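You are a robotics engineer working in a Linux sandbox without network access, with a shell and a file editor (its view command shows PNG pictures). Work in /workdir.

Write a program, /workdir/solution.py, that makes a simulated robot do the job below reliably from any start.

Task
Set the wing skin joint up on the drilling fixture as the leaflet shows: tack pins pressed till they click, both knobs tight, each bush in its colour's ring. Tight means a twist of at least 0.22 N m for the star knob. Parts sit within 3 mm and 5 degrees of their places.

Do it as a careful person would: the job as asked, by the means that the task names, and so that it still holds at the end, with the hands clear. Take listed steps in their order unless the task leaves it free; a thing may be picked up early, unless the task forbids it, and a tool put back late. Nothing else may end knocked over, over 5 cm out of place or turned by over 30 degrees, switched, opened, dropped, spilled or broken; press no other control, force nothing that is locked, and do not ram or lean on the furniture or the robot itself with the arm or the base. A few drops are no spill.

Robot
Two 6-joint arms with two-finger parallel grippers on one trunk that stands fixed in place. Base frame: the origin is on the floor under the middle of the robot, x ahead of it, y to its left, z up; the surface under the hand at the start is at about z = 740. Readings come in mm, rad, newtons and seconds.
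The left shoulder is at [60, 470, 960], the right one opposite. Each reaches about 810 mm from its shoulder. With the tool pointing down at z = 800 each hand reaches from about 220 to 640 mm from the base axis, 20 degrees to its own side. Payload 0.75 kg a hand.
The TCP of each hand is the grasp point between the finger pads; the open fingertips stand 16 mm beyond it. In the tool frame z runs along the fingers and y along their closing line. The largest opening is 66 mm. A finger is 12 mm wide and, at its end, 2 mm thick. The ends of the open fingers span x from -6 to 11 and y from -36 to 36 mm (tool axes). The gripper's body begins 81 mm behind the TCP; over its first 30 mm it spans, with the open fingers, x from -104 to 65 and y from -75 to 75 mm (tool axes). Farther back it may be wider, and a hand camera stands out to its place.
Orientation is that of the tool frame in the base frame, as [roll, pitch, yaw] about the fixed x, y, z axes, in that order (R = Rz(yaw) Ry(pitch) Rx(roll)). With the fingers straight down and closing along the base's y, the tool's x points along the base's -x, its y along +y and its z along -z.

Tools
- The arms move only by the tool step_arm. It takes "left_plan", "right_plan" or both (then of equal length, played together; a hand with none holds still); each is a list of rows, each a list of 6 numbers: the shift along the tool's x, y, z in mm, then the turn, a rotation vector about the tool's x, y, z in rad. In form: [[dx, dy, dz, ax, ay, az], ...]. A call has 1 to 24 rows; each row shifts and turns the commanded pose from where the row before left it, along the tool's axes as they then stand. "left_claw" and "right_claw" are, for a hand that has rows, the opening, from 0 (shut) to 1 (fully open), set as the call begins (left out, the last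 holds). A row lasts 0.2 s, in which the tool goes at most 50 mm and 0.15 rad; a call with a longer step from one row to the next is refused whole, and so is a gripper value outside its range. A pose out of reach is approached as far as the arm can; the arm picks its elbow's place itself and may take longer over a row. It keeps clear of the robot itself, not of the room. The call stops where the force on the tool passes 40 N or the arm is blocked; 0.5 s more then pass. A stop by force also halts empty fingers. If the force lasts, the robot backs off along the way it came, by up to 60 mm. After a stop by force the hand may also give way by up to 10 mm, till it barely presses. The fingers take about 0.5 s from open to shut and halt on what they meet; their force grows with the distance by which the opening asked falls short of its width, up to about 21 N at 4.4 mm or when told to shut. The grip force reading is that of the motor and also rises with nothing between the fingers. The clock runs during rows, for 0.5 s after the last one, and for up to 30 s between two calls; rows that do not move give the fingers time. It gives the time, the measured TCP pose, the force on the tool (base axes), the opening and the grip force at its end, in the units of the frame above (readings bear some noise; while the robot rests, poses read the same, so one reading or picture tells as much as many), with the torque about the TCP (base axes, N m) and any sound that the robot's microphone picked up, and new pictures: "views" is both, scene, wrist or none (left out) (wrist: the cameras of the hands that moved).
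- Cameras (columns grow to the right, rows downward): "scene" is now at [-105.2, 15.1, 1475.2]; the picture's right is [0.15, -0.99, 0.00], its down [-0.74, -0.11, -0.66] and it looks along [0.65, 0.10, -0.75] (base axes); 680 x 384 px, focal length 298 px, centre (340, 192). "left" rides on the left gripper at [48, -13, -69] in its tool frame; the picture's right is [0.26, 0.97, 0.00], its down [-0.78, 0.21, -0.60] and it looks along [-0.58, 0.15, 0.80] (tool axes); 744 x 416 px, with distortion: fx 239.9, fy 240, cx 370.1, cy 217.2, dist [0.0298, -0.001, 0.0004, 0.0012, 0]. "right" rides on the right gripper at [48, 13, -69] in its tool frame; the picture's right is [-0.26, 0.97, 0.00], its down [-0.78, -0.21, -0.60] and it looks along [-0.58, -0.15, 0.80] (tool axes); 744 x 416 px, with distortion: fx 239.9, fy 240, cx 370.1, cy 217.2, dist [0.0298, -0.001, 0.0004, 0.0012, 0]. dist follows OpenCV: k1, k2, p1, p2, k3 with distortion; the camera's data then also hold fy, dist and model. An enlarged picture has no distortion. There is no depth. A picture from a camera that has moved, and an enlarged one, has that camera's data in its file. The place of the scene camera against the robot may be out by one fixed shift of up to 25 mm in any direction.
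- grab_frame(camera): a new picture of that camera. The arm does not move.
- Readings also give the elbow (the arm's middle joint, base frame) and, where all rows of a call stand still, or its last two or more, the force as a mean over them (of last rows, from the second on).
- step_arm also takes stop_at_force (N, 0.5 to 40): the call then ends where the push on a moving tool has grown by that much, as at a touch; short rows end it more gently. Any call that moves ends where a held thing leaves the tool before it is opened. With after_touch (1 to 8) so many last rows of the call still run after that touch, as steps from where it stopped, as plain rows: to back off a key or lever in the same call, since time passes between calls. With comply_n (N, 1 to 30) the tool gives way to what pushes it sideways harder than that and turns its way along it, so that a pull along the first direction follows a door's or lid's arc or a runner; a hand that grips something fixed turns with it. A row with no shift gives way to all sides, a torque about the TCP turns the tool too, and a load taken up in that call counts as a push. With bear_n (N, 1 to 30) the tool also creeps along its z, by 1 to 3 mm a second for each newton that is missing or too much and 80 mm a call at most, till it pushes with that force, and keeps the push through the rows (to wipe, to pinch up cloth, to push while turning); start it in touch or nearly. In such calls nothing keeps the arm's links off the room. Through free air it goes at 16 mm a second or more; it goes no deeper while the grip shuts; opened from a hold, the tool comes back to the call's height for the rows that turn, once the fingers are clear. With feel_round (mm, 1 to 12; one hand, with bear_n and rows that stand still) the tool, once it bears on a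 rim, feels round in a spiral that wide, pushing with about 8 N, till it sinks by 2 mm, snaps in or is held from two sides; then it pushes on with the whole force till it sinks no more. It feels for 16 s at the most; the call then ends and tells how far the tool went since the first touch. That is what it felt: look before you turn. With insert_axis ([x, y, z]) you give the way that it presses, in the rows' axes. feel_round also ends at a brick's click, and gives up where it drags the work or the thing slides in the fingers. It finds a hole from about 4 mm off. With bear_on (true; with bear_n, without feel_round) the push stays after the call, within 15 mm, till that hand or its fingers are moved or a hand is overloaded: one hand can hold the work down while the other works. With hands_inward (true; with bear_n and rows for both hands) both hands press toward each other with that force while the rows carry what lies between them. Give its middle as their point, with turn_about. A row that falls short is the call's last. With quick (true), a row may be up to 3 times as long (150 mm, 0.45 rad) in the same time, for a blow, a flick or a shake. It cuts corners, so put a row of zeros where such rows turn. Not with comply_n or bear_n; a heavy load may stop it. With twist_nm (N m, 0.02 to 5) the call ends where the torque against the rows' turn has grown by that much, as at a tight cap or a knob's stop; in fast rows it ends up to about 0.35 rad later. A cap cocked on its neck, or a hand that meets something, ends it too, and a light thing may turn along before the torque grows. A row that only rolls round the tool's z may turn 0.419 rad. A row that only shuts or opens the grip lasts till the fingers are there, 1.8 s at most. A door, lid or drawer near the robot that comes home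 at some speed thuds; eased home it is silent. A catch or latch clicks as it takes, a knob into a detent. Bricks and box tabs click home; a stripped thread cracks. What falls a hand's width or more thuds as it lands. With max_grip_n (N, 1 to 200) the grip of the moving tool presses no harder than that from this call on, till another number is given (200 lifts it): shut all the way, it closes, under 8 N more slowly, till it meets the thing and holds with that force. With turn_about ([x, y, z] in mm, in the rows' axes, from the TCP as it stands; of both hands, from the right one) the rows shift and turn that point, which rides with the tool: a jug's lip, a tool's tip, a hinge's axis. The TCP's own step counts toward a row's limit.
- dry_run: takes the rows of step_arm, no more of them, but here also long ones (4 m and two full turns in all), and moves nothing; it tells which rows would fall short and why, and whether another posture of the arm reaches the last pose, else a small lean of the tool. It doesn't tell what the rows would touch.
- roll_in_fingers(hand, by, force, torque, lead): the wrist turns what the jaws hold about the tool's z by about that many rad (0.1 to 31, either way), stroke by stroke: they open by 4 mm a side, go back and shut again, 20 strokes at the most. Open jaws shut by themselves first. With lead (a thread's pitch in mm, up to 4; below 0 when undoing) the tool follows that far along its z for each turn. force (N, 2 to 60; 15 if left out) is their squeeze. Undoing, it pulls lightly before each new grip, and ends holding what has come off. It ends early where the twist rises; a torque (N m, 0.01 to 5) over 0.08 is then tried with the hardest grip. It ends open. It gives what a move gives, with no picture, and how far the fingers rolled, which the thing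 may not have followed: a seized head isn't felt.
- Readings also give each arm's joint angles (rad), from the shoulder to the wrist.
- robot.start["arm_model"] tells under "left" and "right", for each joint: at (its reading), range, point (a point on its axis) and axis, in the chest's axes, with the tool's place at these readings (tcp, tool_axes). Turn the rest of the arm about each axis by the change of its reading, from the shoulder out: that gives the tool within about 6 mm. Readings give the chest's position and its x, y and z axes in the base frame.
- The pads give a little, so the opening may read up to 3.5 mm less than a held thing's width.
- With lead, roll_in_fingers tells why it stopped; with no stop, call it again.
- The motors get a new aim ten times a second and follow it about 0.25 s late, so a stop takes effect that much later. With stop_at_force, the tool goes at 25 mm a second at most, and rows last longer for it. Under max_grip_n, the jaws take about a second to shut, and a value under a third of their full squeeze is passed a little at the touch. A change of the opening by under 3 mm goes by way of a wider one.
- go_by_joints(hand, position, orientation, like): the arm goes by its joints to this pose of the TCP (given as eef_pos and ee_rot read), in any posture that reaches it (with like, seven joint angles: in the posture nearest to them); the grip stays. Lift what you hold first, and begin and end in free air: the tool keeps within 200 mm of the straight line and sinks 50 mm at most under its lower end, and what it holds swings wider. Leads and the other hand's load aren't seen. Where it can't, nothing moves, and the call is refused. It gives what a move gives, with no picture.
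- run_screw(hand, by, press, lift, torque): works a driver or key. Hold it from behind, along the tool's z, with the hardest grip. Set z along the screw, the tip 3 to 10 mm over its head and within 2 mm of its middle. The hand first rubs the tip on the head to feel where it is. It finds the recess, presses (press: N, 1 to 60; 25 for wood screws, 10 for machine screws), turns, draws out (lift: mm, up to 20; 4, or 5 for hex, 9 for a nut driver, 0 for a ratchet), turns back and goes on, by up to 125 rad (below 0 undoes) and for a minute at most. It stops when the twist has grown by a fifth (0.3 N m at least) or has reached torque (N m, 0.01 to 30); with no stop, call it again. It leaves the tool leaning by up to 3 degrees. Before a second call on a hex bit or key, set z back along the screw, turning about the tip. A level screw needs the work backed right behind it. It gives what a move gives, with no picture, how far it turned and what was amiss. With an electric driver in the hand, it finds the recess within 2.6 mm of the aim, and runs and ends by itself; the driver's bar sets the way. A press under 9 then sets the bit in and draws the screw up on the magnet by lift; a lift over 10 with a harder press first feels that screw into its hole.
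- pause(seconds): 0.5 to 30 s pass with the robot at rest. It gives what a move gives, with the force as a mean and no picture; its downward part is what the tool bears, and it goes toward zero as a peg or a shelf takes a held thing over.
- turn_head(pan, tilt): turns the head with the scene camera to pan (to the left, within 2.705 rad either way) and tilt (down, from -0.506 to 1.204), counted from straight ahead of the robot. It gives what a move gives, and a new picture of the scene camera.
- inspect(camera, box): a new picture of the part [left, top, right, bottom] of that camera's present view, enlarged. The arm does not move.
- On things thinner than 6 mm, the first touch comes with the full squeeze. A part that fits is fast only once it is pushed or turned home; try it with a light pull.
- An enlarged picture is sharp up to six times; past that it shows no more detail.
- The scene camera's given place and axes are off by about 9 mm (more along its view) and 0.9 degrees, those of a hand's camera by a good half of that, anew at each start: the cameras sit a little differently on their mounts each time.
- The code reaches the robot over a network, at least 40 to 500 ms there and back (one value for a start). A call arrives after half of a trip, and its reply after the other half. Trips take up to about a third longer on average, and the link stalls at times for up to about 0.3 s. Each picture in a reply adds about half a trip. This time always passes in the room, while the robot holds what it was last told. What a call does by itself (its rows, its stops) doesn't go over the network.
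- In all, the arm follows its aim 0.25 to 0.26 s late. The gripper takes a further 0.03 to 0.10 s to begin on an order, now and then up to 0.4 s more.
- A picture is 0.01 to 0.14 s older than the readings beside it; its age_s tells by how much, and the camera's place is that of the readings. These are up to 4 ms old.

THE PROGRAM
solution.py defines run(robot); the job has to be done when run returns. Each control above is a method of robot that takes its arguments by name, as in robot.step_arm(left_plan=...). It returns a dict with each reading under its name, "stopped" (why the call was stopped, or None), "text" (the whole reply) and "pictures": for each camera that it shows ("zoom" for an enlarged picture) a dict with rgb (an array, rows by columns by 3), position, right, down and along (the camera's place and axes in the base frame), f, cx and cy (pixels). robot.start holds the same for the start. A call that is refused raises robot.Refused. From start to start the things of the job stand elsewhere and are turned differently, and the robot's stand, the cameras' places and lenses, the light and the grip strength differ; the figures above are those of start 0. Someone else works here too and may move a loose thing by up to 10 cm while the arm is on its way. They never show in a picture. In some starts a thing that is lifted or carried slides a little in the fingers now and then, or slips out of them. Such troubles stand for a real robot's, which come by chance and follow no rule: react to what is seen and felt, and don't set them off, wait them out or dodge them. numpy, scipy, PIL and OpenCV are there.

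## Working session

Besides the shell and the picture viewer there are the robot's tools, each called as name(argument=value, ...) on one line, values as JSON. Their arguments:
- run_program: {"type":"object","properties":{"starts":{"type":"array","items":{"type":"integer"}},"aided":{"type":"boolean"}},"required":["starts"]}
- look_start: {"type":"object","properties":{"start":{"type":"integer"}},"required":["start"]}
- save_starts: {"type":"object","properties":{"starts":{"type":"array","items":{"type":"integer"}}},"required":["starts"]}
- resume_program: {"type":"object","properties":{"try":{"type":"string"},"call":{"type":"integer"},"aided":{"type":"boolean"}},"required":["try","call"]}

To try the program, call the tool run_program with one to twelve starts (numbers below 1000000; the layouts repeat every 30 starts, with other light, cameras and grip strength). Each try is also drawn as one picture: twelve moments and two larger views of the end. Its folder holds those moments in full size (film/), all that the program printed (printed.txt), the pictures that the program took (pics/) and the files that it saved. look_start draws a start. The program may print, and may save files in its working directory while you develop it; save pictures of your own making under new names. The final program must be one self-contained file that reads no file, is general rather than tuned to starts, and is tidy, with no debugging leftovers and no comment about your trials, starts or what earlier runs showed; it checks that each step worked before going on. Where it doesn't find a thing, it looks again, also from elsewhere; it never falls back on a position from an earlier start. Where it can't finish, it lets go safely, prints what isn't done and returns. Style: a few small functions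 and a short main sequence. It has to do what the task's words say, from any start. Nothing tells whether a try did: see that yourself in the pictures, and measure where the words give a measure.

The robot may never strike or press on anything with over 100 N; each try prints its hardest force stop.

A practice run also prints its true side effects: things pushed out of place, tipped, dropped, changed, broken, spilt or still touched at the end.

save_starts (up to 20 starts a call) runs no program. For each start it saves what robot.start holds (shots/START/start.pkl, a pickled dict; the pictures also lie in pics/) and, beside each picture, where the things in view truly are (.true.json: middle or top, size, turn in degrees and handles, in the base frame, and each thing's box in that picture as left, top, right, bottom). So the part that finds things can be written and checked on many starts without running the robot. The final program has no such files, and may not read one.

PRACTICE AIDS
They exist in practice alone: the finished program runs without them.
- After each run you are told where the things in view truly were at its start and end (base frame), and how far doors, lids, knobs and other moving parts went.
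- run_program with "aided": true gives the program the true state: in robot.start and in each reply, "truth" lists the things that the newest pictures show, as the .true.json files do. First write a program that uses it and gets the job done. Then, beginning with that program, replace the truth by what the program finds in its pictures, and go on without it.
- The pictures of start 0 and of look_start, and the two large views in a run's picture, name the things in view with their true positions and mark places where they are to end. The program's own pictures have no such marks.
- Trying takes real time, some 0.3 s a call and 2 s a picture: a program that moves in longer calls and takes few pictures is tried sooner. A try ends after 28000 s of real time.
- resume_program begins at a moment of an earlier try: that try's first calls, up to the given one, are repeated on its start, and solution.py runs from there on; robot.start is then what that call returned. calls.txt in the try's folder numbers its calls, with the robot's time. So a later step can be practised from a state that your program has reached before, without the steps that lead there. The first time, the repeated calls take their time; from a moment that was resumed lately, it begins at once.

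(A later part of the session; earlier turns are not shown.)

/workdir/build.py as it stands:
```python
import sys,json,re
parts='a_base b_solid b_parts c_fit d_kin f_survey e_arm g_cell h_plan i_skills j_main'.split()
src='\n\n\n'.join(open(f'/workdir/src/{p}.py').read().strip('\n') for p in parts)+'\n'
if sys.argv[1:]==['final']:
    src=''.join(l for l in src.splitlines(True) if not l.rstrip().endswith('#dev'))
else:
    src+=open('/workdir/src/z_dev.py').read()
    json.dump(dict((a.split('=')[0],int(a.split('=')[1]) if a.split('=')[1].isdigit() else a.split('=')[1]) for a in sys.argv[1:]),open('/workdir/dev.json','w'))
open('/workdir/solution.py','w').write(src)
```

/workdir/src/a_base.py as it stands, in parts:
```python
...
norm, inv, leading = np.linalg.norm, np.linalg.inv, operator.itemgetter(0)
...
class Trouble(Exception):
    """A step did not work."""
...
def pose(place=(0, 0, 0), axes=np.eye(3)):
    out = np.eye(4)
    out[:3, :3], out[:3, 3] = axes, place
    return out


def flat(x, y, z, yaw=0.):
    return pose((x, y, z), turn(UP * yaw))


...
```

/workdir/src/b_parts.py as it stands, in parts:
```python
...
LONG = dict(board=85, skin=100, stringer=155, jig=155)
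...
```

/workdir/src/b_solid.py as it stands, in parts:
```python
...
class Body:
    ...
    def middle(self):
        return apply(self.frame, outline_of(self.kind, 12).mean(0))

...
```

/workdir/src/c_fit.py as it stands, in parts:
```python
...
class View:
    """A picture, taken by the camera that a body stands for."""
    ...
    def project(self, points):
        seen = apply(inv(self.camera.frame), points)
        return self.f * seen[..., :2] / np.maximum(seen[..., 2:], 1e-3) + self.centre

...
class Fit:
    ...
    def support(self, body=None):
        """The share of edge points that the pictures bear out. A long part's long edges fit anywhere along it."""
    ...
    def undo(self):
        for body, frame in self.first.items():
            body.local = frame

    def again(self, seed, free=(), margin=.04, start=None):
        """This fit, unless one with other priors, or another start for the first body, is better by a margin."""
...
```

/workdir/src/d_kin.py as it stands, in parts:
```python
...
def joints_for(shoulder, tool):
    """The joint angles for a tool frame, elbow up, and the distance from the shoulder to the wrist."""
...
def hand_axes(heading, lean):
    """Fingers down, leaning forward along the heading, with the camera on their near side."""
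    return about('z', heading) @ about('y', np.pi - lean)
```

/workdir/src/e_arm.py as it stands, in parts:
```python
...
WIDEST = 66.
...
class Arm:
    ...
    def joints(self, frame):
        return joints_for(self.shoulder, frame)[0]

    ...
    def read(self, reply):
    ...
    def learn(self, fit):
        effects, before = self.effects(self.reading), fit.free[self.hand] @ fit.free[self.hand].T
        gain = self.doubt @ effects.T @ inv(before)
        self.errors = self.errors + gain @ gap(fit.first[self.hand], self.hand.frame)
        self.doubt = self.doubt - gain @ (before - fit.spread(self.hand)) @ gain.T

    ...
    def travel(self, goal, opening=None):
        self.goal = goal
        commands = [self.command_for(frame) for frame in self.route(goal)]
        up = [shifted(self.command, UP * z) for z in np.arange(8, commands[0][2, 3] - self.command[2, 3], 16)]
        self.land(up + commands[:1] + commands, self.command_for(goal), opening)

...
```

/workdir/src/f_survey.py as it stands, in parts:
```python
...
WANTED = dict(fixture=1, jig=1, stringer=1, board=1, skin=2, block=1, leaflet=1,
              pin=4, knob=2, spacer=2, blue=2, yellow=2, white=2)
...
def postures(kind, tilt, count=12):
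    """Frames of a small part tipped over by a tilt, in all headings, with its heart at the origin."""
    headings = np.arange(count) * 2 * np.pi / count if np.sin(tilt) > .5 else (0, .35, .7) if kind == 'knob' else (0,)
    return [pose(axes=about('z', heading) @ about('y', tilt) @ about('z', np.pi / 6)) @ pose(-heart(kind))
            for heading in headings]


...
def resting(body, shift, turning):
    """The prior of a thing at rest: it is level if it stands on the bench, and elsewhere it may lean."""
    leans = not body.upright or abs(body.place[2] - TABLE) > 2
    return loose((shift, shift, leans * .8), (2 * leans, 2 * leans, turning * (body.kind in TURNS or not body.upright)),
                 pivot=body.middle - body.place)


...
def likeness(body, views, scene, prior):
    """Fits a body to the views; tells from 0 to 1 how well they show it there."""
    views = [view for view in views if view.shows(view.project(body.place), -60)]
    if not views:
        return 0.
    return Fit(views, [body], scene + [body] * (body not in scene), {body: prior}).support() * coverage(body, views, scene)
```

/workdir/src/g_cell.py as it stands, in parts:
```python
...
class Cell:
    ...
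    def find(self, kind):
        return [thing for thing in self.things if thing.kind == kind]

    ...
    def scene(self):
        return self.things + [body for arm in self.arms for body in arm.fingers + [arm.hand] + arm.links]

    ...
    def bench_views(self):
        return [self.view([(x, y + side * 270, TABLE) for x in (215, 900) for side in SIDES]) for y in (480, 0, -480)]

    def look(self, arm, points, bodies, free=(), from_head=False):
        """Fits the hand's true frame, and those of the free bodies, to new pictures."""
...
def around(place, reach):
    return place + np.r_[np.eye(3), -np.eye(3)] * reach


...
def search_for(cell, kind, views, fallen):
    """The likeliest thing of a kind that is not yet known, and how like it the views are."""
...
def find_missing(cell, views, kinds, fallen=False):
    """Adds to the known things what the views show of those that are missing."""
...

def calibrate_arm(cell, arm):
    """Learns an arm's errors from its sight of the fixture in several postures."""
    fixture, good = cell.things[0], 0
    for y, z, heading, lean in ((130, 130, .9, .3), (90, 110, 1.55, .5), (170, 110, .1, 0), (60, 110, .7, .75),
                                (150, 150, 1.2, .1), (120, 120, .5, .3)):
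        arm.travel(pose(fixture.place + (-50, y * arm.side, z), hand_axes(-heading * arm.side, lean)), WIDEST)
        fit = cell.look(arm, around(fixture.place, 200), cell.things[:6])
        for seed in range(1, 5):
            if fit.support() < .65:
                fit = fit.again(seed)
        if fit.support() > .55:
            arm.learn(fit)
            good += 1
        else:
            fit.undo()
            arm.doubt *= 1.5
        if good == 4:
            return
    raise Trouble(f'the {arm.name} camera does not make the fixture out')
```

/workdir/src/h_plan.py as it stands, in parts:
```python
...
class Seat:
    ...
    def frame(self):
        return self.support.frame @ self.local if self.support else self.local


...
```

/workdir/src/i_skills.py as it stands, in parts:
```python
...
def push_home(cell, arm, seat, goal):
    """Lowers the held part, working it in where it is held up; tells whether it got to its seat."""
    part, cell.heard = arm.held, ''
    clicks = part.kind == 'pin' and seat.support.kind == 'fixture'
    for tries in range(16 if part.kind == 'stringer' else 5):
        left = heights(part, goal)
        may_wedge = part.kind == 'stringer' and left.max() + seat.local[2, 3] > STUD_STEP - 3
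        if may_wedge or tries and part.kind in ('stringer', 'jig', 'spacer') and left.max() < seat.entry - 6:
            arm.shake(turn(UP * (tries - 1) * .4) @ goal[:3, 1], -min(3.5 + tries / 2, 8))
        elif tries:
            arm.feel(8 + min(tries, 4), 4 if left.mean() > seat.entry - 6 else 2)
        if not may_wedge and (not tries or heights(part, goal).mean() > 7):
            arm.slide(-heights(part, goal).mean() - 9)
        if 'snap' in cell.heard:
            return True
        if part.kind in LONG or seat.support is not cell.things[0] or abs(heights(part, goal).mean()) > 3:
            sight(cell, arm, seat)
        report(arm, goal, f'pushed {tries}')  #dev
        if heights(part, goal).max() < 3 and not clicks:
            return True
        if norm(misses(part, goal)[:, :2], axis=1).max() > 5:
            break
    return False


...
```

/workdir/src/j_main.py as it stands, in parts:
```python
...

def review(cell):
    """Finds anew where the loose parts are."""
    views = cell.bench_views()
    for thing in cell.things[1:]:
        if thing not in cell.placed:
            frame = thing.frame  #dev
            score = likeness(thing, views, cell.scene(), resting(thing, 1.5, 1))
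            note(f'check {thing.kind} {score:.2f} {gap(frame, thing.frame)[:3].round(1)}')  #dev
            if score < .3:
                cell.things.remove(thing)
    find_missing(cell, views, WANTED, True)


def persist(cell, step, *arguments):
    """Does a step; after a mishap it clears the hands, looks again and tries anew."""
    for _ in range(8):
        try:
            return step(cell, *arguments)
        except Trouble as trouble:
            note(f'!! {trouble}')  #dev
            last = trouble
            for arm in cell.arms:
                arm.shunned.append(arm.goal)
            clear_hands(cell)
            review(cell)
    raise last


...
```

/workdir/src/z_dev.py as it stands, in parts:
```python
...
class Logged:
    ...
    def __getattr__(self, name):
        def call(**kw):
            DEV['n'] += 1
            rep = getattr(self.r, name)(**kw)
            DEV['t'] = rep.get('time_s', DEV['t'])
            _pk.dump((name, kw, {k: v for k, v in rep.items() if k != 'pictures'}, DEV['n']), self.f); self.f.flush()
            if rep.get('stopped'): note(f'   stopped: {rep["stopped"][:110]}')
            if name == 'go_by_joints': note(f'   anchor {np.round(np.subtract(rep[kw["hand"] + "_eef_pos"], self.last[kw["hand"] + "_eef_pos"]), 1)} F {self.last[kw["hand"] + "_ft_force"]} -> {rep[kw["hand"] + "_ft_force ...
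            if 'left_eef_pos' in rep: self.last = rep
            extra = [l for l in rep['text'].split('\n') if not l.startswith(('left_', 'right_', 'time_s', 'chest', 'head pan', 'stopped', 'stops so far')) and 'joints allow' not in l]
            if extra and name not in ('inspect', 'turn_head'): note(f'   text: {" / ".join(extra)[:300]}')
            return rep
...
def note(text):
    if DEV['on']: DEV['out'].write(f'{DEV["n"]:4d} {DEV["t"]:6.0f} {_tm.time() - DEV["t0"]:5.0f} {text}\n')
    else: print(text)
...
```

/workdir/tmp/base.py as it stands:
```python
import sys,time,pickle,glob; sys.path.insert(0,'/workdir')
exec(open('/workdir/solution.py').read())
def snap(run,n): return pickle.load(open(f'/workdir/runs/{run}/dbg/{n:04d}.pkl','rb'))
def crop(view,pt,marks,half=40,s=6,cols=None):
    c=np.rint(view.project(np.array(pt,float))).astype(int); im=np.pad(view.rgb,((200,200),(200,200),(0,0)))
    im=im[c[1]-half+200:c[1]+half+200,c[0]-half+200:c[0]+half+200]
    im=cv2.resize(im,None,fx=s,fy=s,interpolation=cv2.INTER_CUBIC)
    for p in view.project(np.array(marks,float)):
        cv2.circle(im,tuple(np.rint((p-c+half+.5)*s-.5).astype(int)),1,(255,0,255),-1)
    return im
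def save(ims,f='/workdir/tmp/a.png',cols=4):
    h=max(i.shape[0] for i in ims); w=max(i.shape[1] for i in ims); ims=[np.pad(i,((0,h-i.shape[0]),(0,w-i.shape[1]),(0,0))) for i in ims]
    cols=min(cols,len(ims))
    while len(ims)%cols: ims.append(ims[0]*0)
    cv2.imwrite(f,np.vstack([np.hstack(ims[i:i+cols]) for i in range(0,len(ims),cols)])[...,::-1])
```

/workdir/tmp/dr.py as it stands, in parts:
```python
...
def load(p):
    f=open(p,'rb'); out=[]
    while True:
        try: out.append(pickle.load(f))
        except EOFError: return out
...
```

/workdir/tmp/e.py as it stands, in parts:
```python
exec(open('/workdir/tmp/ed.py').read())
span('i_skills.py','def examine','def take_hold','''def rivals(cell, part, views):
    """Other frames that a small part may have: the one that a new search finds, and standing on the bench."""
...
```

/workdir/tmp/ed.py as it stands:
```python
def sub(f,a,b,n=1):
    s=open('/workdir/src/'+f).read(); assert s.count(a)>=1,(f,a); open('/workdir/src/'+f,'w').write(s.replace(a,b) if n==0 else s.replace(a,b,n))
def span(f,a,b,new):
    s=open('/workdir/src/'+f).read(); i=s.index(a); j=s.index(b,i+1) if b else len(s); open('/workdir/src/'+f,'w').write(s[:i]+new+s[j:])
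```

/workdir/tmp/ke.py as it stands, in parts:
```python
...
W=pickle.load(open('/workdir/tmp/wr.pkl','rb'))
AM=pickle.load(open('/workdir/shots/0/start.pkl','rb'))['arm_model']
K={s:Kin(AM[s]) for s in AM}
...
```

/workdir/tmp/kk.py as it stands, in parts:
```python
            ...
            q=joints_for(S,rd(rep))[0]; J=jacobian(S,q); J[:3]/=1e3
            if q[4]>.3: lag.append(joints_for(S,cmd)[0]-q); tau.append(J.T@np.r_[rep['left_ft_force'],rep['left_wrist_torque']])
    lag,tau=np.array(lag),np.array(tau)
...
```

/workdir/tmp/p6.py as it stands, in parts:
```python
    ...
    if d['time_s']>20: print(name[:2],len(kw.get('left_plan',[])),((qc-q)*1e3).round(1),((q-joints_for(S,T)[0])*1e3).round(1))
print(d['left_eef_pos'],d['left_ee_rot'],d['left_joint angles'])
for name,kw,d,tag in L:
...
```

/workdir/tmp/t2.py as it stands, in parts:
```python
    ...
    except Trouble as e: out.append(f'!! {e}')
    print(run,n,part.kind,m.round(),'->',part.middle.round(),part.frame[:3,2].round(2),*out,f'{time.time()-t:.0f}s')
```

```bash
cd /workdir; python - <<'EOF'
exec(open('/workdir/tmp/ed.py').read())
span('j_main.py','def review','def persist','''def review(cell):
    """Finds anew where the loose parts are."""
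    views = cell.bench_views()
    for thing in cell.things[1:]:
        if thing not in cell.placed:
            score = likeness(thing, views, cell.scene(), resting(thing, 1.5, 1))
            note(f'check {thing.kind} {score:.2f}')  #dev
            if score < (.75 if thing.kind in LONG else .45):
                cell.things.remove(thing)
                score, thing = max((score + .05, thing), search_for(cell, thing.kind, views, True), key=leading)
                note(f'recheck {thing.kind} {score:.2f} {thing.middle.round()}')  #dev
                cell.things += [thing] * bool(score > .35)
    find_missing(cell, views, WANTED, True)


''')
import pickle,numpy as np
f=open('runs/040_start12/log.pkl','rb')
while True:
    n,kw,rep,i=pickle.load(f)
    if 36<=i<=49 and 'left_eef_pos' in rep: print(i,n,rep['left_eef_pos'],np.round(rep['left_joint angles'],2),rep['left_ft_force'], [l for l in rep['text'].split('\n') if 'reach' in l][:1] if i==45 else '')
    if i>50: break
S=pickle.load(open('shots/12/start.pkl','rb')); print([j['range'] for j in S['arm_model']['left']['joints']] if 'joints' in S['arm_model']['left'] else S['arm_model']['left'])
EOF
grep -c "can't take that pose" runs/039*/out.txt runs/040*/out.txt runs/034*/out.txt; grep -h "out of reach" runs/039*/out.txt runs/040*/out.txt | sed 's/.*(row [0-9]*: //; s/short by.*//' | sort | uniq -c
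```

```text
37 step_arm [450.6, 179.1, 853.4] [ 0.48  0.45  0.    1.74  0.61  0.76 -1.45] [3.4, -1.1, 2.2] 
38 step_arm [449.2, 177.7, 850.1] [ 0.48  0.45  0.    1.75  0.62  0.74 -1.47] [1.2, -0.4, 2.9] 
40 step_arm [443.7, 255.9, 849.1] [ 0.52  0.43  0.    1.7  -0.02  0.98  0.42] [-7.1, 5.5, 0.7] 
41 step_arm [448.4, 253.6, 850.4] [ 0.52  0.44  0.    1.69 -0.02  0.98  0.43] [-1.5, 2.1, 3.2] 
43 step_arm [434.3, 163.3, 851.8] [ 0.7   0.32  0.    2.07 -0.6   0.05  0.65] [-4.1, 5.5, 2.9] 
44 go_by_joints [434.7, 163.1, 852.1] [ 0.7   0.32  0.    2.07 -0.65  0.05  0.69] [3.0, -0.8, -0.4] 
45 step_arm [436.1, 158.0, 853.2] [ 0.7   0.33  0.    2.07 -0.71  0.03  0.75] [-3.4, 2.9, 2.6] ["left hand out of reach, approached as far as the arm can: row 1 (row 1: the arm can't take that pose from this posture; short by 17.0 mm and 0.07 rad)"]
46 go_by_joints [436.3, 156.9, 854.1] [ 0.7   0.33  0.    2.07 -0.78  0.03  0.8 ] [1.7, -2.5, 0.2] 
48 step_arm [467.3, 394.1, 1058.9] [ 0.28 -0.07  0.    1.72 -0.23  1.11  0.14] [3.3, -1.1, -3.8] 
49 step_arm [333.4, 513.4, 1061.1] [-0.15 -0.3   0.    1.88 -0.02  1.52 -0.13] [7.5, 2.3, 4.1] 
{'at': [0.95993, 0.54821, 0.0, 1.02433, 0.00279, 1.59349, 0.95452], 'range': [[-3.05433, 3.05433], [-1.81514, 1.22173], [0.0, 0.0], [0.03491, 3.10669], [-3.05433, 3.05433], [-1.8326, 2.19911], [-3.05433, 3.05433]], 'point': [[60.0, 470.0, -48.0], [60.0, 470.0, 0.0], [60.0, 470.0, 0.0], [178.8, 300.3, 225.0], [293.6, 136.5, 224.6], [350.9, 54.6, 224.4], [349.2, 56.5, 119.7]], 'axis': [[0.0, 0.0, -1.0], [0.8191, 0.5736, 0.0], [0.0, 0.0, 0.0], [0.8191, 0.5736, 0.0], [-0.5736, 0.8191, 0.0018], [0.8191, 0.5736, -0.0028], [0.0164, -0.0185, 0.9997]], 'slides': [False, False, False, False, False, False, False], 'tcp': [347.7, 58.3, 24.8], 'tool_axes': [[-0.9999,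 0.0044, 0.0156], [0.0047, 0.9998, 0.0185], [-0.0156, 0.0185, -0.9997]]}
runs/039_start14/out.txt:0
runs/039_start15/out.txt:0
runs/039_start8/out.txt:0
runs/039_start9/out.txt:0
runs/040_start12/out.txt:2
runs/040_start17/out.txt:0
runs/040_start18/out.txt:0
runs/040_start19/out.txt:0
runs/034_start0/out.txt:0
runs/034_start1/out.txt:0
runs/034_start10/out.txt:0
runs/034_start2/out.txt:0
      6 joint 4 at its end (1 is at the shoulder); 
      2 the arm can't take that pose from this posture; 
```

```bash
cd /workdir; python - <<'EOF'
exec(open('/workdir/tmp/ed.py').read())
span('g_cell.py','def calibrate_arm',None,'''def calibrate_arm(cell, arm):
    """Learns an arm's errors from its sight of the fixture in several postures."""
    fixture, good = cell.things[0], 0
    for y, z, heading, lean in ((130, 130, .9, .3), (90, 110, 1.55, .5), (170, 110, .1, 0), (60, 110, .7, .75),
                                (60, 110, .7, .5), (150, 150, 1.2, .1), (120, 120, .5, .3)):
        hand = pose(fixture.place + (-50, y * arm.side, z), hand_axes(-heading * arm.side, lean))
        if arm.joints(hand)[4] < .25:
            continue
        arm.travel(hand, WIDEST)
        fit = cell.look(arm, around(fixture.place, 200), cell.things[:6])
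        for seed in range(1, 5):
            if fit.support() < .65:
                fit = fit.again(seed)
        if fit.support() > .55:
            arm.learn(fit)
            good += 1
        else:
            fit.undo()
            arm.doubt *= 1.5
        if good == 4:
            return
    raise Trouble(f'the {arm.name} camera does not make the fixture out')
''')
EOF
python build.py; cat > tmp/x.py <<'EOF'
exec(open('/workdir/tmp/base.py').read())
for x in (440,510):
  for y0 in (-90,-60,0,60,100):
    print(x,y0,[ (round(float(joints_for(np.array([60,470.,960]),h)[0][4]),2),int(joints_for(np.array([60,470.,960]),h)[1])) for h in [pose((x-50,y0+y,740+z),hand_axes(-hd,l)) for y,z,hd,l in ((130, 130, .9, .3), (90, 110, 1.55, .5), (170, 110, .1, 0), (60, 110, .7, .75),(60, 110, .7, .5), (150, 150, 1.2, .1), (120, 120, .5, .3))]])
EOF
python tmp/x.py; ls runs/040_start12/pics | grep "png" | sed -n 20,40p | tr '\n' ' '; cat tmp/sv3.py
```

```text
440 -90 [(0.85, 493), (0.76, 501), (1.2, 518), (0.35, 471), (0.67, 512), (1.19, 523), (0.9, 505)]
440 -60 [(0.8, 470), (0.73, 479), (1.14, 496), (0.29, 445), (0.6, 486), (1.13, 501), (0.83, 480)]
440 0 [(0.71, 427), (0.69, 438), (1.04, 454), (0.19, 395), (0.47, 437), (1.05, 460), (0.73, 434)]
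440 60 [(0.66, 388), (0.68, 402), (0.97, 417), (0.12, 348), (0.37, 391), (0.99, 423), (0.64, 392)]
440 100 [(0.63, 365), (0.7, 381), (0.93, 396), (0.11, 318), (0.31, 363), (0.96, 401), (0.59, 367)]
510 -90 [(0.98, 537), (0.94, 550), (1.36, 565), (0.37, 508), (0.77, 550), (1.35, 569), (1.01, 546)]
510 -60 [(0.92, 517), (0.89, 530), (1.28, 545), (0.29, 484), (0.69, 527), (1.28, 549), (0.93, 524)]
510 0 [(0.82, 477), (0.84, 493), (1.17, 507), (0.16, 438), (0.55, 482), (1.17, 511), (0.81, 482)]
510 60 [(0.76, 443), (0.82, 461), (1.08, 475), (0.05, 397), (0.45, 440), (1.1, 478), (0.73, 444)]
510 100 [(0.74, 423), (0.83, 443), (1.04, 456), (0.04, 371), (0.4, 415), (1.06, 459), (0.68, 422)]
067_zoom.png 068_zoom.png 077_zoom.png 078_zoom.png 079_zoom.png 083_zoom.png 084_zoom.png 093_zoom.png 094_zoom.png 095_zoom.png 099_zoom.png 100_zoom.png 108_zoom.png 109_zoom.png 110_zoom.png 115_zoom.png 116_zoom.png 125_zoom.png 126_zoom.png 127_zoom.png 130_zoom.png exec(open('/workdir/tmp/base.py').read())
import json
def loadpic(f):
    p=json.load(open(f[:-4]+'.json')); p['rgb']=cv2.imread(f)[...,::-1].copy(); return p
class R: pass
lines=[]
note=lambda t: lines.append(t)
for run in sys.argv[1:]:
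    s=int(run.split('start')[1]); r=R(); r.start=pickle.load(open(f'/workdir/shots/{s%30}/start.pkl','rb'))
    cell=Cell(r); old=pickle.load(open(sorted(glob.glob(f'runs/{run}/state*'))[0],'rb'))
    for a,b in zip(cell.arms,old.arms):
        a.hand.frame=a.home; fr=links(a.shoulder,a.joints(a.home)); a.links[0].frame,a.links[1].frame=fr[1],fr[3]
    f=sorted(glob.glob(f'runs/{run}/pics/*_scene.png'))[1]; n=int(f.split('/')[-1][:3])
    cell.call=lambda *a,**k:{'pictures':{'scene':loadpic(f)}}
    V=[]
    def bv():
        V[:]=[View(loadpic(f'runs/{run}/pics/{n+k:03d}_zoom.png'),cell.eye) for k in (1,2,3)]; return V
    cell.bench_views=bv
    cell.view=lambda pts,arm=None: min(V,key=lambda v:norm(v.project(pts.mean(0))-v.size/2))
    lines.clear(); t=time.time(); survey(cell)
    low=[l.replace('array','')[:60] for l in lines if l.startswith('find') and float(l.split()[2])<.5]
    print(run,round(time.time()-t),{k:WANTED[k]-len(cell.find(k)) for k in WANTED if WANTED[k]>len(cell.find(k))},low)
    fx=cell.things[0].place; off=np.r_[np.round(fx[0]/50)*50-fx[0],np.round((fx[1]+10)/50)*50-10-fx[1],0]
    pickle.dump([(t.kind,shifted(t.frame,off)) for t in cell.things],open(f'tmp/layout{s}.pkl','wb'))
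```

```bash
cd /workdir; cat > tmp/rv.py <<'EOF'
exec(open('/workdir/tmp/base.py').read())
import json
def loadpic(f):
    p=json.load(open(f[:-4]+'.json')); p['rgb']=cv2.imread(f)[...,::-1].copy(); return p
lines=[]; note=lambda t: lines.append(t)
rnd=np.random.default_rng(int(sys.argv[1]))
for run in sys.argv[2:]:
  f=sorted(glob.glob(f'runs/{run}/pics/*_scene.png'))[1]; n=int(f.split('/')[-1][:3])
  pics=[loadpic(f'runs/{run}/pics/{n+k:03d}_zoom.png') for k in (1,2,3)]
  for kinds in (['board','blue'],['skin','spacer'],['stringer','knob'],['jig','white']):
    cell=pickle.load(open(sorted(glob.glob(f'runs/{run}/state*'))[0],'rb'))
    V=[View(p,cell.eye) for p in pics]; cell.bench_views=lambda:V
    cell.view=lambda pts,arm=None: min(V,key=lambda v:norm(v.project(pts.mean(0))-v.size/2))
    truth=[(t.kind,t.frame) for t in cell.things]; txt=''
    for kind in kinds:
        p=rnd.choice(cell.find(kind)); d=rnd.uniform(12,100); a=rnd.choice([0,np.pi])+rnd.normal()*.08 if kind in LONG else rnd.uniform(0,7)
        p.frame=p.frame@flat(d*np.cos(a),d*np.sin(a),0,rnd.normal()*.02); txt+=f'{kind} {d:.0f} '
    lines.clear(); t=time.time(); review(cell)
    bad=[(k,fr[:3,3].round()) for k,fr in truth if not any(norm(t.place-fr[:3,3])<3.5 and t.upright for t in cell.find(k))]
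    print(run,txt,f'{time.time()-t:.0f}s',len([l for l in lines if l.startswith('recheck')]),'BAD' if bad else 'ok',bad or '',[l for l in lines if l.startswith(('recheck','find'))] if bad else '',flush=True)
EOF
export OMP_NUM_THREADS=1; (python tmp/rv.py 1 040_start12 040_start17 039_start8 039_start14 > tmp/r1.txt 2>&1 &  python tmp/rv.py 2 040_start18 040_start19 039_start9 039_start15 > tmp/r2.txt 2>&1; wait); cut -c1-330 tmp/r1.txt tmp/r2.txt
```

```text
040_start12 board 57 blue 39  4s 2 ok  
040_start12 skin 60 spacer 41  5s 2 ok  
040_start12 stringer 52 knob 35  5s 2 ok  
040_start12 jig 55 white 60  5s 2 ok  
040_start17 board 97 blue 80  4s 2 ok  
040_start17 skin 15 spacer 68  5s 2 ok  
040_start17 stringer 35 knob 78  5s 2 ok  
040_start17 jig 72 white 29  5s 2 ok  
039_start8 board 88 blue 13  4s 2 ok  
039_start8 skin 37 spacer 97  5s 2 ok  
039_start8 stringer 91 knob 71  5s 2 ok  
039_start8 jig 90 white 31  5s 2 ok  
039_start14 board 85 blue 73  4s 2 ok  
039_start14 skin 13 spacer 68  4s 1 ok  
039_start14 stringer 70 knob 83  5s 2 ok  
039_start14 jig 29 white 18  4s 2 ok  
040_start18 board 35 blue 65  4s 2 ok  
040_start18 skin 36 spacer 50  4s 2 ok  
040_start18 stringer 68 knob 28  6s 2 ok  
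040_start18 jig 90 white 53  5s 2 ok  
040_start19 board 21 blue 87  5s 2 ok  
040_start19 skin 57 spacer 91  5s 2 ok  
040_start19 stringer 56 knob 31  5s 2 ok  
040_start19 jig 74 white 46  6s 2 ok  
039_start9 board 79 blue 28  4s 2 ok  
039_start9 skin 85 spacer 67  5s 2 ok  
039_start9 stringer 78 knob 97  5s 2 ok  
039_start9 jig 61 white 81  4s 2 ok  
039_start15 board 13 blue 51  4s 1 BAD [('board', array([289., 334., 740.]))] ['recheck blue 0.61 [614. -97. 771.]']
039_start15 skin 46 spacer 25  5s 2 ok  
039_start15 stringer 39 knob 97  5s 2 ok  
039_start15 jig 62 white 52  5s 2 ok  
```

```bash
cd /workdir; python - <<'EOF'
exec(open('/workdir/tmp/ed.py').read())
sub('i_skills.py','''        fit.undo()
        raise Trouble(f'the {part.kind} is not where it was')''','''        fit.undo()
        cell.things.remove(part)
        raise Trouble(f'the {part.kind} is not where it was')''')
EOF
python build.py; grep -n "things.remove\|things.append\|things +=" src/*.py
```

```text
src/g_cell.py:112:            cell.things.append(body)
src/i_skills.py:17:    cell.things.remove(part)
src/i_skills.py:19:    cell.things.append(part)
src/i_skills.py:44:        cell.things.remove(part)
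src/j_main.py:139:            cell.things.remove(part)
src/j_main.py:160:                cell.things.remove(thing)
src/j_main.py:163:                cell.things += [thing] * bool(score > .35)
```

run_program(starts=[12,33,40,34])

```text
start 12: the program ran to its end; ended at 3459 s after 1228 calls; force stops 0; side effects: none; picture: runs/041_start12/film.png
truly, at the start (base frame, mm): backing board middle [296.0, 386.0, 748.0], turned -90.0 degrees; skin panel middle [616.0, 327.0, 752.0], turned -15.0 degrees; skin panel middle [445.0, 562.0, 752.0], turned 67.0 degrees; primed splice stringer middle [376.0, 116.0, 752.0], turned -91.0 degrees; drill jig bar middle [458.0, -130.0, 746.0], turned -1.0 degrees; blue slip bush middle [481.0, -191.0, 761.0], turned 31.0 degrees; blue slip bush middle [785.0, -336.0, 761.0], turned 149.0 degrees; yellow slip bush middle [564.0, -223.0, 761.0], turned -134.0 degrees; yellow slip bush middle [332.0, -223.0, 761.0], turned 1.0 degrees; white slip bush middle [342.0, -411.0, 761.0], turned 134.0 degrees; white slip bush middle [554.0, -441.0, 761.0], turned 3.0 degrees; brass spacer middle [289.0, -217.0, 752.0], turned -37.0 degrees; brass spacer middle [288.0, -360.0, 752.0], turned 164.0 degrees; copper tack pin middle [430.0, -279.0, 784.0], turned -92.0 degrees; copper tack pin middle [429.0, -329.0, 784.0], turned -92.0 degrees; copper tack pin middle [476.0, -281.0, 784.0], turned -92.0 degrees
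truly, at the end (base frame, mm): backing board middle [499.0, 90.0, 760.0], turned -90.0 degrees; skin panel middle [538.0, 90.0, 780.0], turned -90.0 degrees; skin panel middle [462.0, 90.0, 780.0], turned 90.0 degrees; primed splice stringer middle [501.0, 90.0, 784.0], turned -90.0 degrees; drill jig bar middle [500.0, 90.0, 806.0], turned 90.0 degrees; blue slip bush middle [485.0, 139.0, 805.0], turned -11.0 degrees; blue slip bush middle [517.0, 39.0, 805.0], turned -76.0 degrees; yellow slip bush middle [485.0, 40.0, 805.0], turned -149.0 degrees; yellow slip bush middle [516.0, 140.0, 805.0], turned 14.0 degrees; white slip bush middle [516.0, 89.0, 805.0], turned -160.0 degrees; white slip bush middle [485.0, 90.0, 805.0], turned -41.0 degrees; brass spacer middle [501.0, -65.0, 788.0], turned 18.0 degrees; brass spacer middle [500.0, 244.0, 788.0], turned -105.0 degrees; copper tack pin middle [521.0, -10.0, 788.0], turned -163.0 degrees; copper tack pin middle [479.0, -10.0, 788.0], turned -89.0 degrees; copper tack pin middle [521.0, 190.0, 789.0], turned -12.0 degrees

start 33: the program ran to its end; ended at 2767 s after 999 calls; force stops 0; side effects: none; picture: runs/041_start33/film.png
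truly, at the start (base frame, mm): backing board middle [316.0, 325.0, 748.0], turned -87.0 degrees; skin panel middle [525.0, 303.0, 752.0], turned 154.0 degrees; skin panel middle [595.0, 546.0, 752.0], turned 1.0 degrees; primed splice stringer middle [312.0, 43.0, 752.0], turned -85.0 degrees; drill jig bar middle [466.0, -216.0, 746.0], turned 0.0 degrees; blue slip bush middle [575.0, -476.0, 761.0], turned -38.0 degrees; blue slip bush middle [369.0, -277.0, 761.0], turned -102.0 degrees; yellow slip bush middle [685.0, -168.0, 761.0], turned -92.0 degrees; yellow slip bush middle [708.0, -374.0, 761.0], turned 111.0 degrees; white slip bush middle [284.0, -359.0, 761.0], turned 116.0 degrees; white slip bush middle [590.0, -156.0, 761.0], turned 28.0 degrees; brass spacer middle [403.0, -69.0, 752.0], turned -118.0 degrees; brass spacer middle [282.0, -277.0, 752.0], turned 67.0 degrees; copper tack pin middle [423.0, -320.0, 784.0], turned -90.0 degrees; copper tack pin middle [423.0, -370.0, 784.0], turned -90.0 degrees; copper tack pin middle [469.0, -320.0, 784.0], turned -90.0 degrees
truly, at the end (base frame, mm): backing board middle [501.0, 39.0, 760.0], turned -90.0 degrees; skin panel middle [462.0, 40.0, 780.0], turned 90.0 degrees; skin panel middle [538.0, 40.0, 780.0], turned -90.0 degrees; primed splice stringer middle [500.0, 40.0, 784.0], turned -90.0 degrees; drill jig bar middle [500.0, 40.0, 806.0], turned 90.0 degrees; blue slip bush middle [485.0, 90.0, 805.0], turned -69.0 degrees; blue slip bush middle [517.0, -10.0, 805.0], turned -162.0 degrees; yellow slip bush middle [517.0, 90.0, 805.0], turned -78.0 degrees; yellow slip bush middle [484.0, -11.0, 805.0], turned 127.0 degrees; white slip bush middle [517.0, 40.0, 805.0], turned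 41.0 degrees; white slip bush middle [485.0, 40.0, 805.0], turned 27.0 degrees; brass spacer middle [500.0, 194.0, 788.0], turned -14.0 degrees; brass spacer middle [501.0, -115.0, 788.0], turned 20.0 degrees; copper tack pin middle [479.0, -60.0, 789.0], turned -88.0 degrees; copper tack pin middle [521.0, 140.0, 788.0], turned -74.0 degrees; copper tack pin middle [479.0, 140.0, 789.0], turned -78.0 degrees

start 40: the program ran to its end; ended at 3042 s after 1114 calls; force stops 0; side effects: none; picture: runs/041_start40/film.png
truly, at the start (base frame, mm): backing board middle [323.0, 248.0, 748.0], turned -87.0 degrees; skin panel middle [499.0, 225.0, 752.0], turned 9.0 degrees; skin panel middle [482.0, 443.0, 752.0], turned -76.0 degrees; primed splice stringer middle [324.0, -41.0, 752.0], turned -90.0 degrees; drill jig bar middle [466.0, -266.0, 746.0], turned 0.0 degrees; blue slip bush middle [592.0, 8.0, 761.0], turned 75.0 degrees; blue slip bush middle [398.0, -505.0, 761.0], turned 127.0 degrees; yellow slip bush middle [478.0, -199.0, 761.0], turned -11.0 degrees; yellow slip bush middle [494.0, -501.0, 761.0], turned -77.0 degrees; white slip bush middle [393.0, -95.0, 761.0], turned -18.0 degrees; white slip bush middle [707.0, -279.0, 761.0], turned 51.0 degrees; brass spacer middle [302.0, -370.0, 752.0], turned -55.0 degrees; brass spacer middle [667.0, -151.0, 752.0], turned 91.0 degrees; copper tack pin middle [479.0, -359.0, 784.0], turned -86.0 degrees; copper tack pin middle [482.0, -409.0, 784.0], turned -86.0 degrees; copper tack pin middle [525.0, -356.0, 784.0], turned -86.0 degrees
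truly, at the end (base frame, mm): backing board middle [500.0, -11.0, 760.0], turned 90.0 degrees; skin panel middle [462.0, -10.0, 780.0], turned 90.0 degrees; skin panel middle [538.0, -10.0, 780.0], turned -90.0 degrees; primed splice stringer middle [500.0, -10.0, 784.0], turned -90.0 degrees; drill jig bar middle [500.0, -10.0, 806.0], turned 90.0 degrees; blue slip bush middle [485.0, 40.0, 805.0], turned 146.0 degrees; blue slip bush middle [517.0, -59.0, 805.0], turned 126.0 degrees; yellow slip bush middle [517.0, 40.0, 805.0], turned 81.0 degrees; yellow slip bush middle [485.0, -60.0, 805.0], turned -47.0 degrees; white slip bush middle [484.0, -9.0, 805.0], turned 25.0 degrees; white slip bush middle [517.0, -9.0, 805.0], turned 80.0 degrees; brass spacer middle [501.0, -165.0, 788.0], turned -44.0 degrees; brass spacer middle [500.0, 145.0, 788.0], turned 163.0 degrees; copper tack pin middle [521.0, -110.0, 788.0], turned -80.0 degrees; copper tack pin middle [479.0, -110.0, 789.0], turned -63.0 degrees; copper tack pin middle [479.0, 90.0, 788.0], turned -119.0 degrees

start 34: the program ran to its end; ended at 2721 s after 977 calls; force stops 0; side effects: none; picture: runs/041_start34/film.png
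truly, at the start (base frame, mm): backing board middle [352.0, 341.0, 748.0], turned -96.0 degrees; skin panel middle [581.0, 358.0, 752.0], turned 169.0 degrees; skin panel middle [483.0, 539.0, 752.0], turned -180.0 degrees; primed splice stringer middle [349.0, 30.0, 752.0], turned -102.0 degrees; drill jig bar middle [471.0, -199.0, 746.0], turned 1.0 degrees; blue slip bush middle [340.0, -285.0, 761.0], turned 124.0 degrees; blue slip bush middle [623.0, -25.0, 761.0], turned 1.0 degrees; yellow slip bush middle [297.0, -348.0, 761.0], turned -165.0 degrees; yellow slip bush middle [739.0, -287.0, 761.0], turned -172.0 degrees; white slip bush middle [386.0, -298.0, 761.0], turned 125.0 degrees; white slip bush middle [537.0, -475.0, 761.0], turned -58.0 degrees; brass spacer middle [393.0, -437.0, 752.0], turned -72.0 degrees; brass spacer middle [380.0, -358.0, 752.0], turned 36.0 degrees; copper tack pin middle [449.0, -323.0, 784.0], turned -90.0 degrees; copper tack pin middle [448.0, -373.0, 784.0], turned -90.0 degrees; copper tack pin middle [495.0, -324.0, 784.0], turned -90.0 degrees
truly, at the end (base frame, mm): backing board middle [500.0, 39.0, 760.0], turned -90.0 degrees; skin panel middle [462.0, 40.0, 780.0], turned 90.0 degrees; skin panel middle [538.0, 40.0, 780.0], turned -90.0 degrees; primed splice stringer middle [500.0, 40.0, 784.0], turned -90.0 degrees; drill jig bar middle [500.0, 39.0, 806.0], turned 90.0 degrees; blue slip bush middle [517.0, -11.0, 805.0], turned -162.0 degrees; blue slip bush middle [485.0, 89.0, 805.0], turned 0.0 degrees; yellow slip bush middle [485.0, -10.0, 805.0], turned 149.0 degrees; yellow slip bush middle [517.0, 90.0, 805.0], turned -158.0 degrees; white slip bush middle [517.0, 40.0, 805.0], turned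 -145.0 degrees; white slip bush middle [484.0, 40.0, 805.0], turned 47.0 degrees; brass spacer middle [500.0, 194.0, 788.0], turned 47.0 degrees; brass spacer middle [500.0, -115.0, 788.0], turned 0.0 degrees; copper tack pin middle [521.0, 140.0, 789.0], turned 28.0 degrees; copper tack pin middle [479.0, -60.0, 788.0], turned -32.0 degrees; copper tack pin middle [479.0, 140.0, 788.0], turned 13.0 degrees
```

```bash
cd /workdir; cat > tmp/sum.sh <<'EOF'
for r in "$@"; do echo "--- $r snaps $(grep -c snap runs/$r/out.txt) twists $(grep -B1 '@ stroke' runs/$r/out.txt | grep twist | awk '{print $5}' | tr '\n' ' ') heights $(grep '@ knob' runs/$r/out.txt | sed 's/.*knob \[//; s/\].*//' | awk '{print $3}' | tr '\n' ' ')"; head -3 runs/$r/printed.txt; grep '!!\|pushed [2-9]' runs/$r/out.txt | tr -s ' ' | cut -c1-120 | head -${N:-14}; done
EOF
bash tmp/sum.sh 041_start12 041_start33 041_start40 041_start34
```

```text
--- 041_start12 snaps 4 twists 0.45 0.56  heights 6.9 5.9 2.8 1. -0.2 7.2 4.4 0.8 -0.1 
 926 2491 1938 @ pushed 2 s -1.0 l [6.3 6.3] z [7.7 7.7] roll 0.22 -0.01 F [ 0.7 0.9 18.4]
 949 2562 2068 @ pushed 2 s -0.6 l [0.4 0.4] z [7.9 7.9] roll 0.01 -0.01 F [ 1.3 5.7 18.9]
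 954 2584 2113 @ pushed 3 s -0.4 l [0.3 0.3] z [8.1 8.1] roll 0.01 -0.02 F [ 0.3 3. 17.6]
 959 2606 2169 @ pushed 4 s -0.3 l [0.1 0.1] z [8.1 8.1] roll 0.01 -0.02 F [ 0.7 3.3 18. ]
 983 2688 2335 @ pushed 2 s -0.4 l [0.4 0.4] z [8.1 8.1] roll 0.02 -0.01 F [ 0.7 5.7 16.6]
 988 2711 2382 @ pushed 3 s -0.5 l [0.4 0.4] z [8. 8.] roll 0.02 -0.02 F [ 2. 5.1 18.4]
 993 2733 2428 @ pushed 4 s -0.4 l [0.5 0.5] z [8.1 8.1] roll 0.02 -0.02 F [ 1.7 3.9 18.1]
1012 2795 2550 @ pushed 2 s -0.2 l [0.4 0.4] z [5.2 5.2] roll 0.04 -0.00 F [1.4 6.7 0.7]
1016 2816 2597 @ pushed 3 s -0.0 l [1. 1.] z [5.2 5.2] roll 0.05 -0.00 F [1.1 5. 1.7]
1020 2838 2642 @ pushed 4 s 0.1 l [1. 1.] z [5.3 5.3] roll 0.06 -0.01 F [1.1 1.5 3.3]
1040 2908 2780 @ pushed 2 s -0.1 l [-2.3 -2.3] z [3.4 3.4] roll 0.09 0.01 F [2.1 4.1 0.8]
1044 2929 2829 @ pushed 3 s 0.2 l [-2.4 -2.4] z [3.5 3.5] roll 0.10 0.01 F [0.4 2. 1.1]
1048 2950 2879 @ pushed 4 s -0.2 l [-2. -2.] z [3.6 3.6] roll 0.12 0.01 F [1.2 2.9 0.7]
1050 2956 2885 !! the blue does not go in
--- 041_start33 snaps 4 twists 0.54 0.63 0.56  heights 7.4 4.3 1.5 0.3 7.3 4.2 3.1 -0.1 -0.8 -0.1 
 771 2071 1695 @ pushed 2 s -1.1 l [0. 0.] z [5.4 5.4] roll 0.00 0.01 F [-3.3 -0.7 2.7]
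 775 2092 1739 @ pushed 3 s -1.0 l [-0.1 -0.1] z [5.4 5.4] roll -0.00 0.02 F [1.8 1.8 4.5]
 779 2112 1785 @ pushed 4 s -1.5 l [0.1 0.1] z [5.6 5.6] roll 0.00 0.03 F [-0.2 1.4 4.2]
 799 2174 1903 @ pushed 2 s -2.0 l [-0.1 -0.1] z [5.4 5.4] roll -0.01 0.07 F [0.1 1.3 2.6]
 803 2194 1948 @ pushed 3 s -2.0 l [-0.2 -0.2] z [5.2 5.2] roll -0.01 0.07 F [-2.5 1.2 3.4]
 807 2215 1993 @ pushed 4 s -1.3 l [0.6 0.6] z [4.9 4.9] roll 0.00 0.01 F [-1.7 0.5 2.9]
 827 2279 2120 @ pushed 2 s 1.6 l [-0.4 -0.4] z [4.5 4.5] roll -0.00 -0.01 F [-2.6 1. 2.2]
 831 2299 2165 @ pushed 3 s 2.4 l [-0.6 -0.6] z [5.1 5.1] roll -0.02 -0.05 F [-1.3 1. 2.1]
 835 2320 2220 @ pushed 4 s 1.2 l [-0.4 -0.4] z [4.3 4.3] roll -0.00 -0.05 F [0.5 0.9 1.4]
 855 2380 2349 @ pushed 2 s 1.4 l [-0.6 -0.6] z [3.7 3.7] roll -0.00 -0.01 F [-3.3 -1.4 2. ]
 859 2400 2393 @ pushed 3 s 0.1 l [-0.4 -0.4] z [3.4 3.4] roll -0.00 0.03 F [-2.7 -0.2 2.5]
 861 2421 2434 @ pushed 4 s -0.1 l [-1.1 -1.1] z [2.8 2.8] roll 0.01 -0.03 F [-0.1 0.2 -0.2]
--- 041_start40 snaps 4 twists 0.56 0.52  heights 6.8 3.9 0.7 -0.5 7.1 4.2 1.2 -0.3 
 719 1972 1523 !! the right arm stopped: stopped in row 6 (right hand): the held thing left the tool; the commanded pose
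 734 2013 1564 !! the yellow is not where it was
 777 2134 1657 !! the yellow is not where it was
 793 2181 1692 !! the yellow is not where it was
 809 2227 1725 !! the yellow is not where it was
 823 2267 1761 !! the yellow is not where it was
 851 2351 1819 !! the yellow does not come up
 934 2570 1971 !! the left arm stopped: stopped in row 13 (left hand): the held thing left the tool; the commanded pose 
1052 2890 2205 !! the right arm stopped: stopped in row 1 (right hand): the held thing left the tool; the commanded pose
--- 041_start34 snaps 4 twists 0.54 0.55  heights 7.5 4.4 1.2 0. 6.9 3.5 0.7 -0.5 
```

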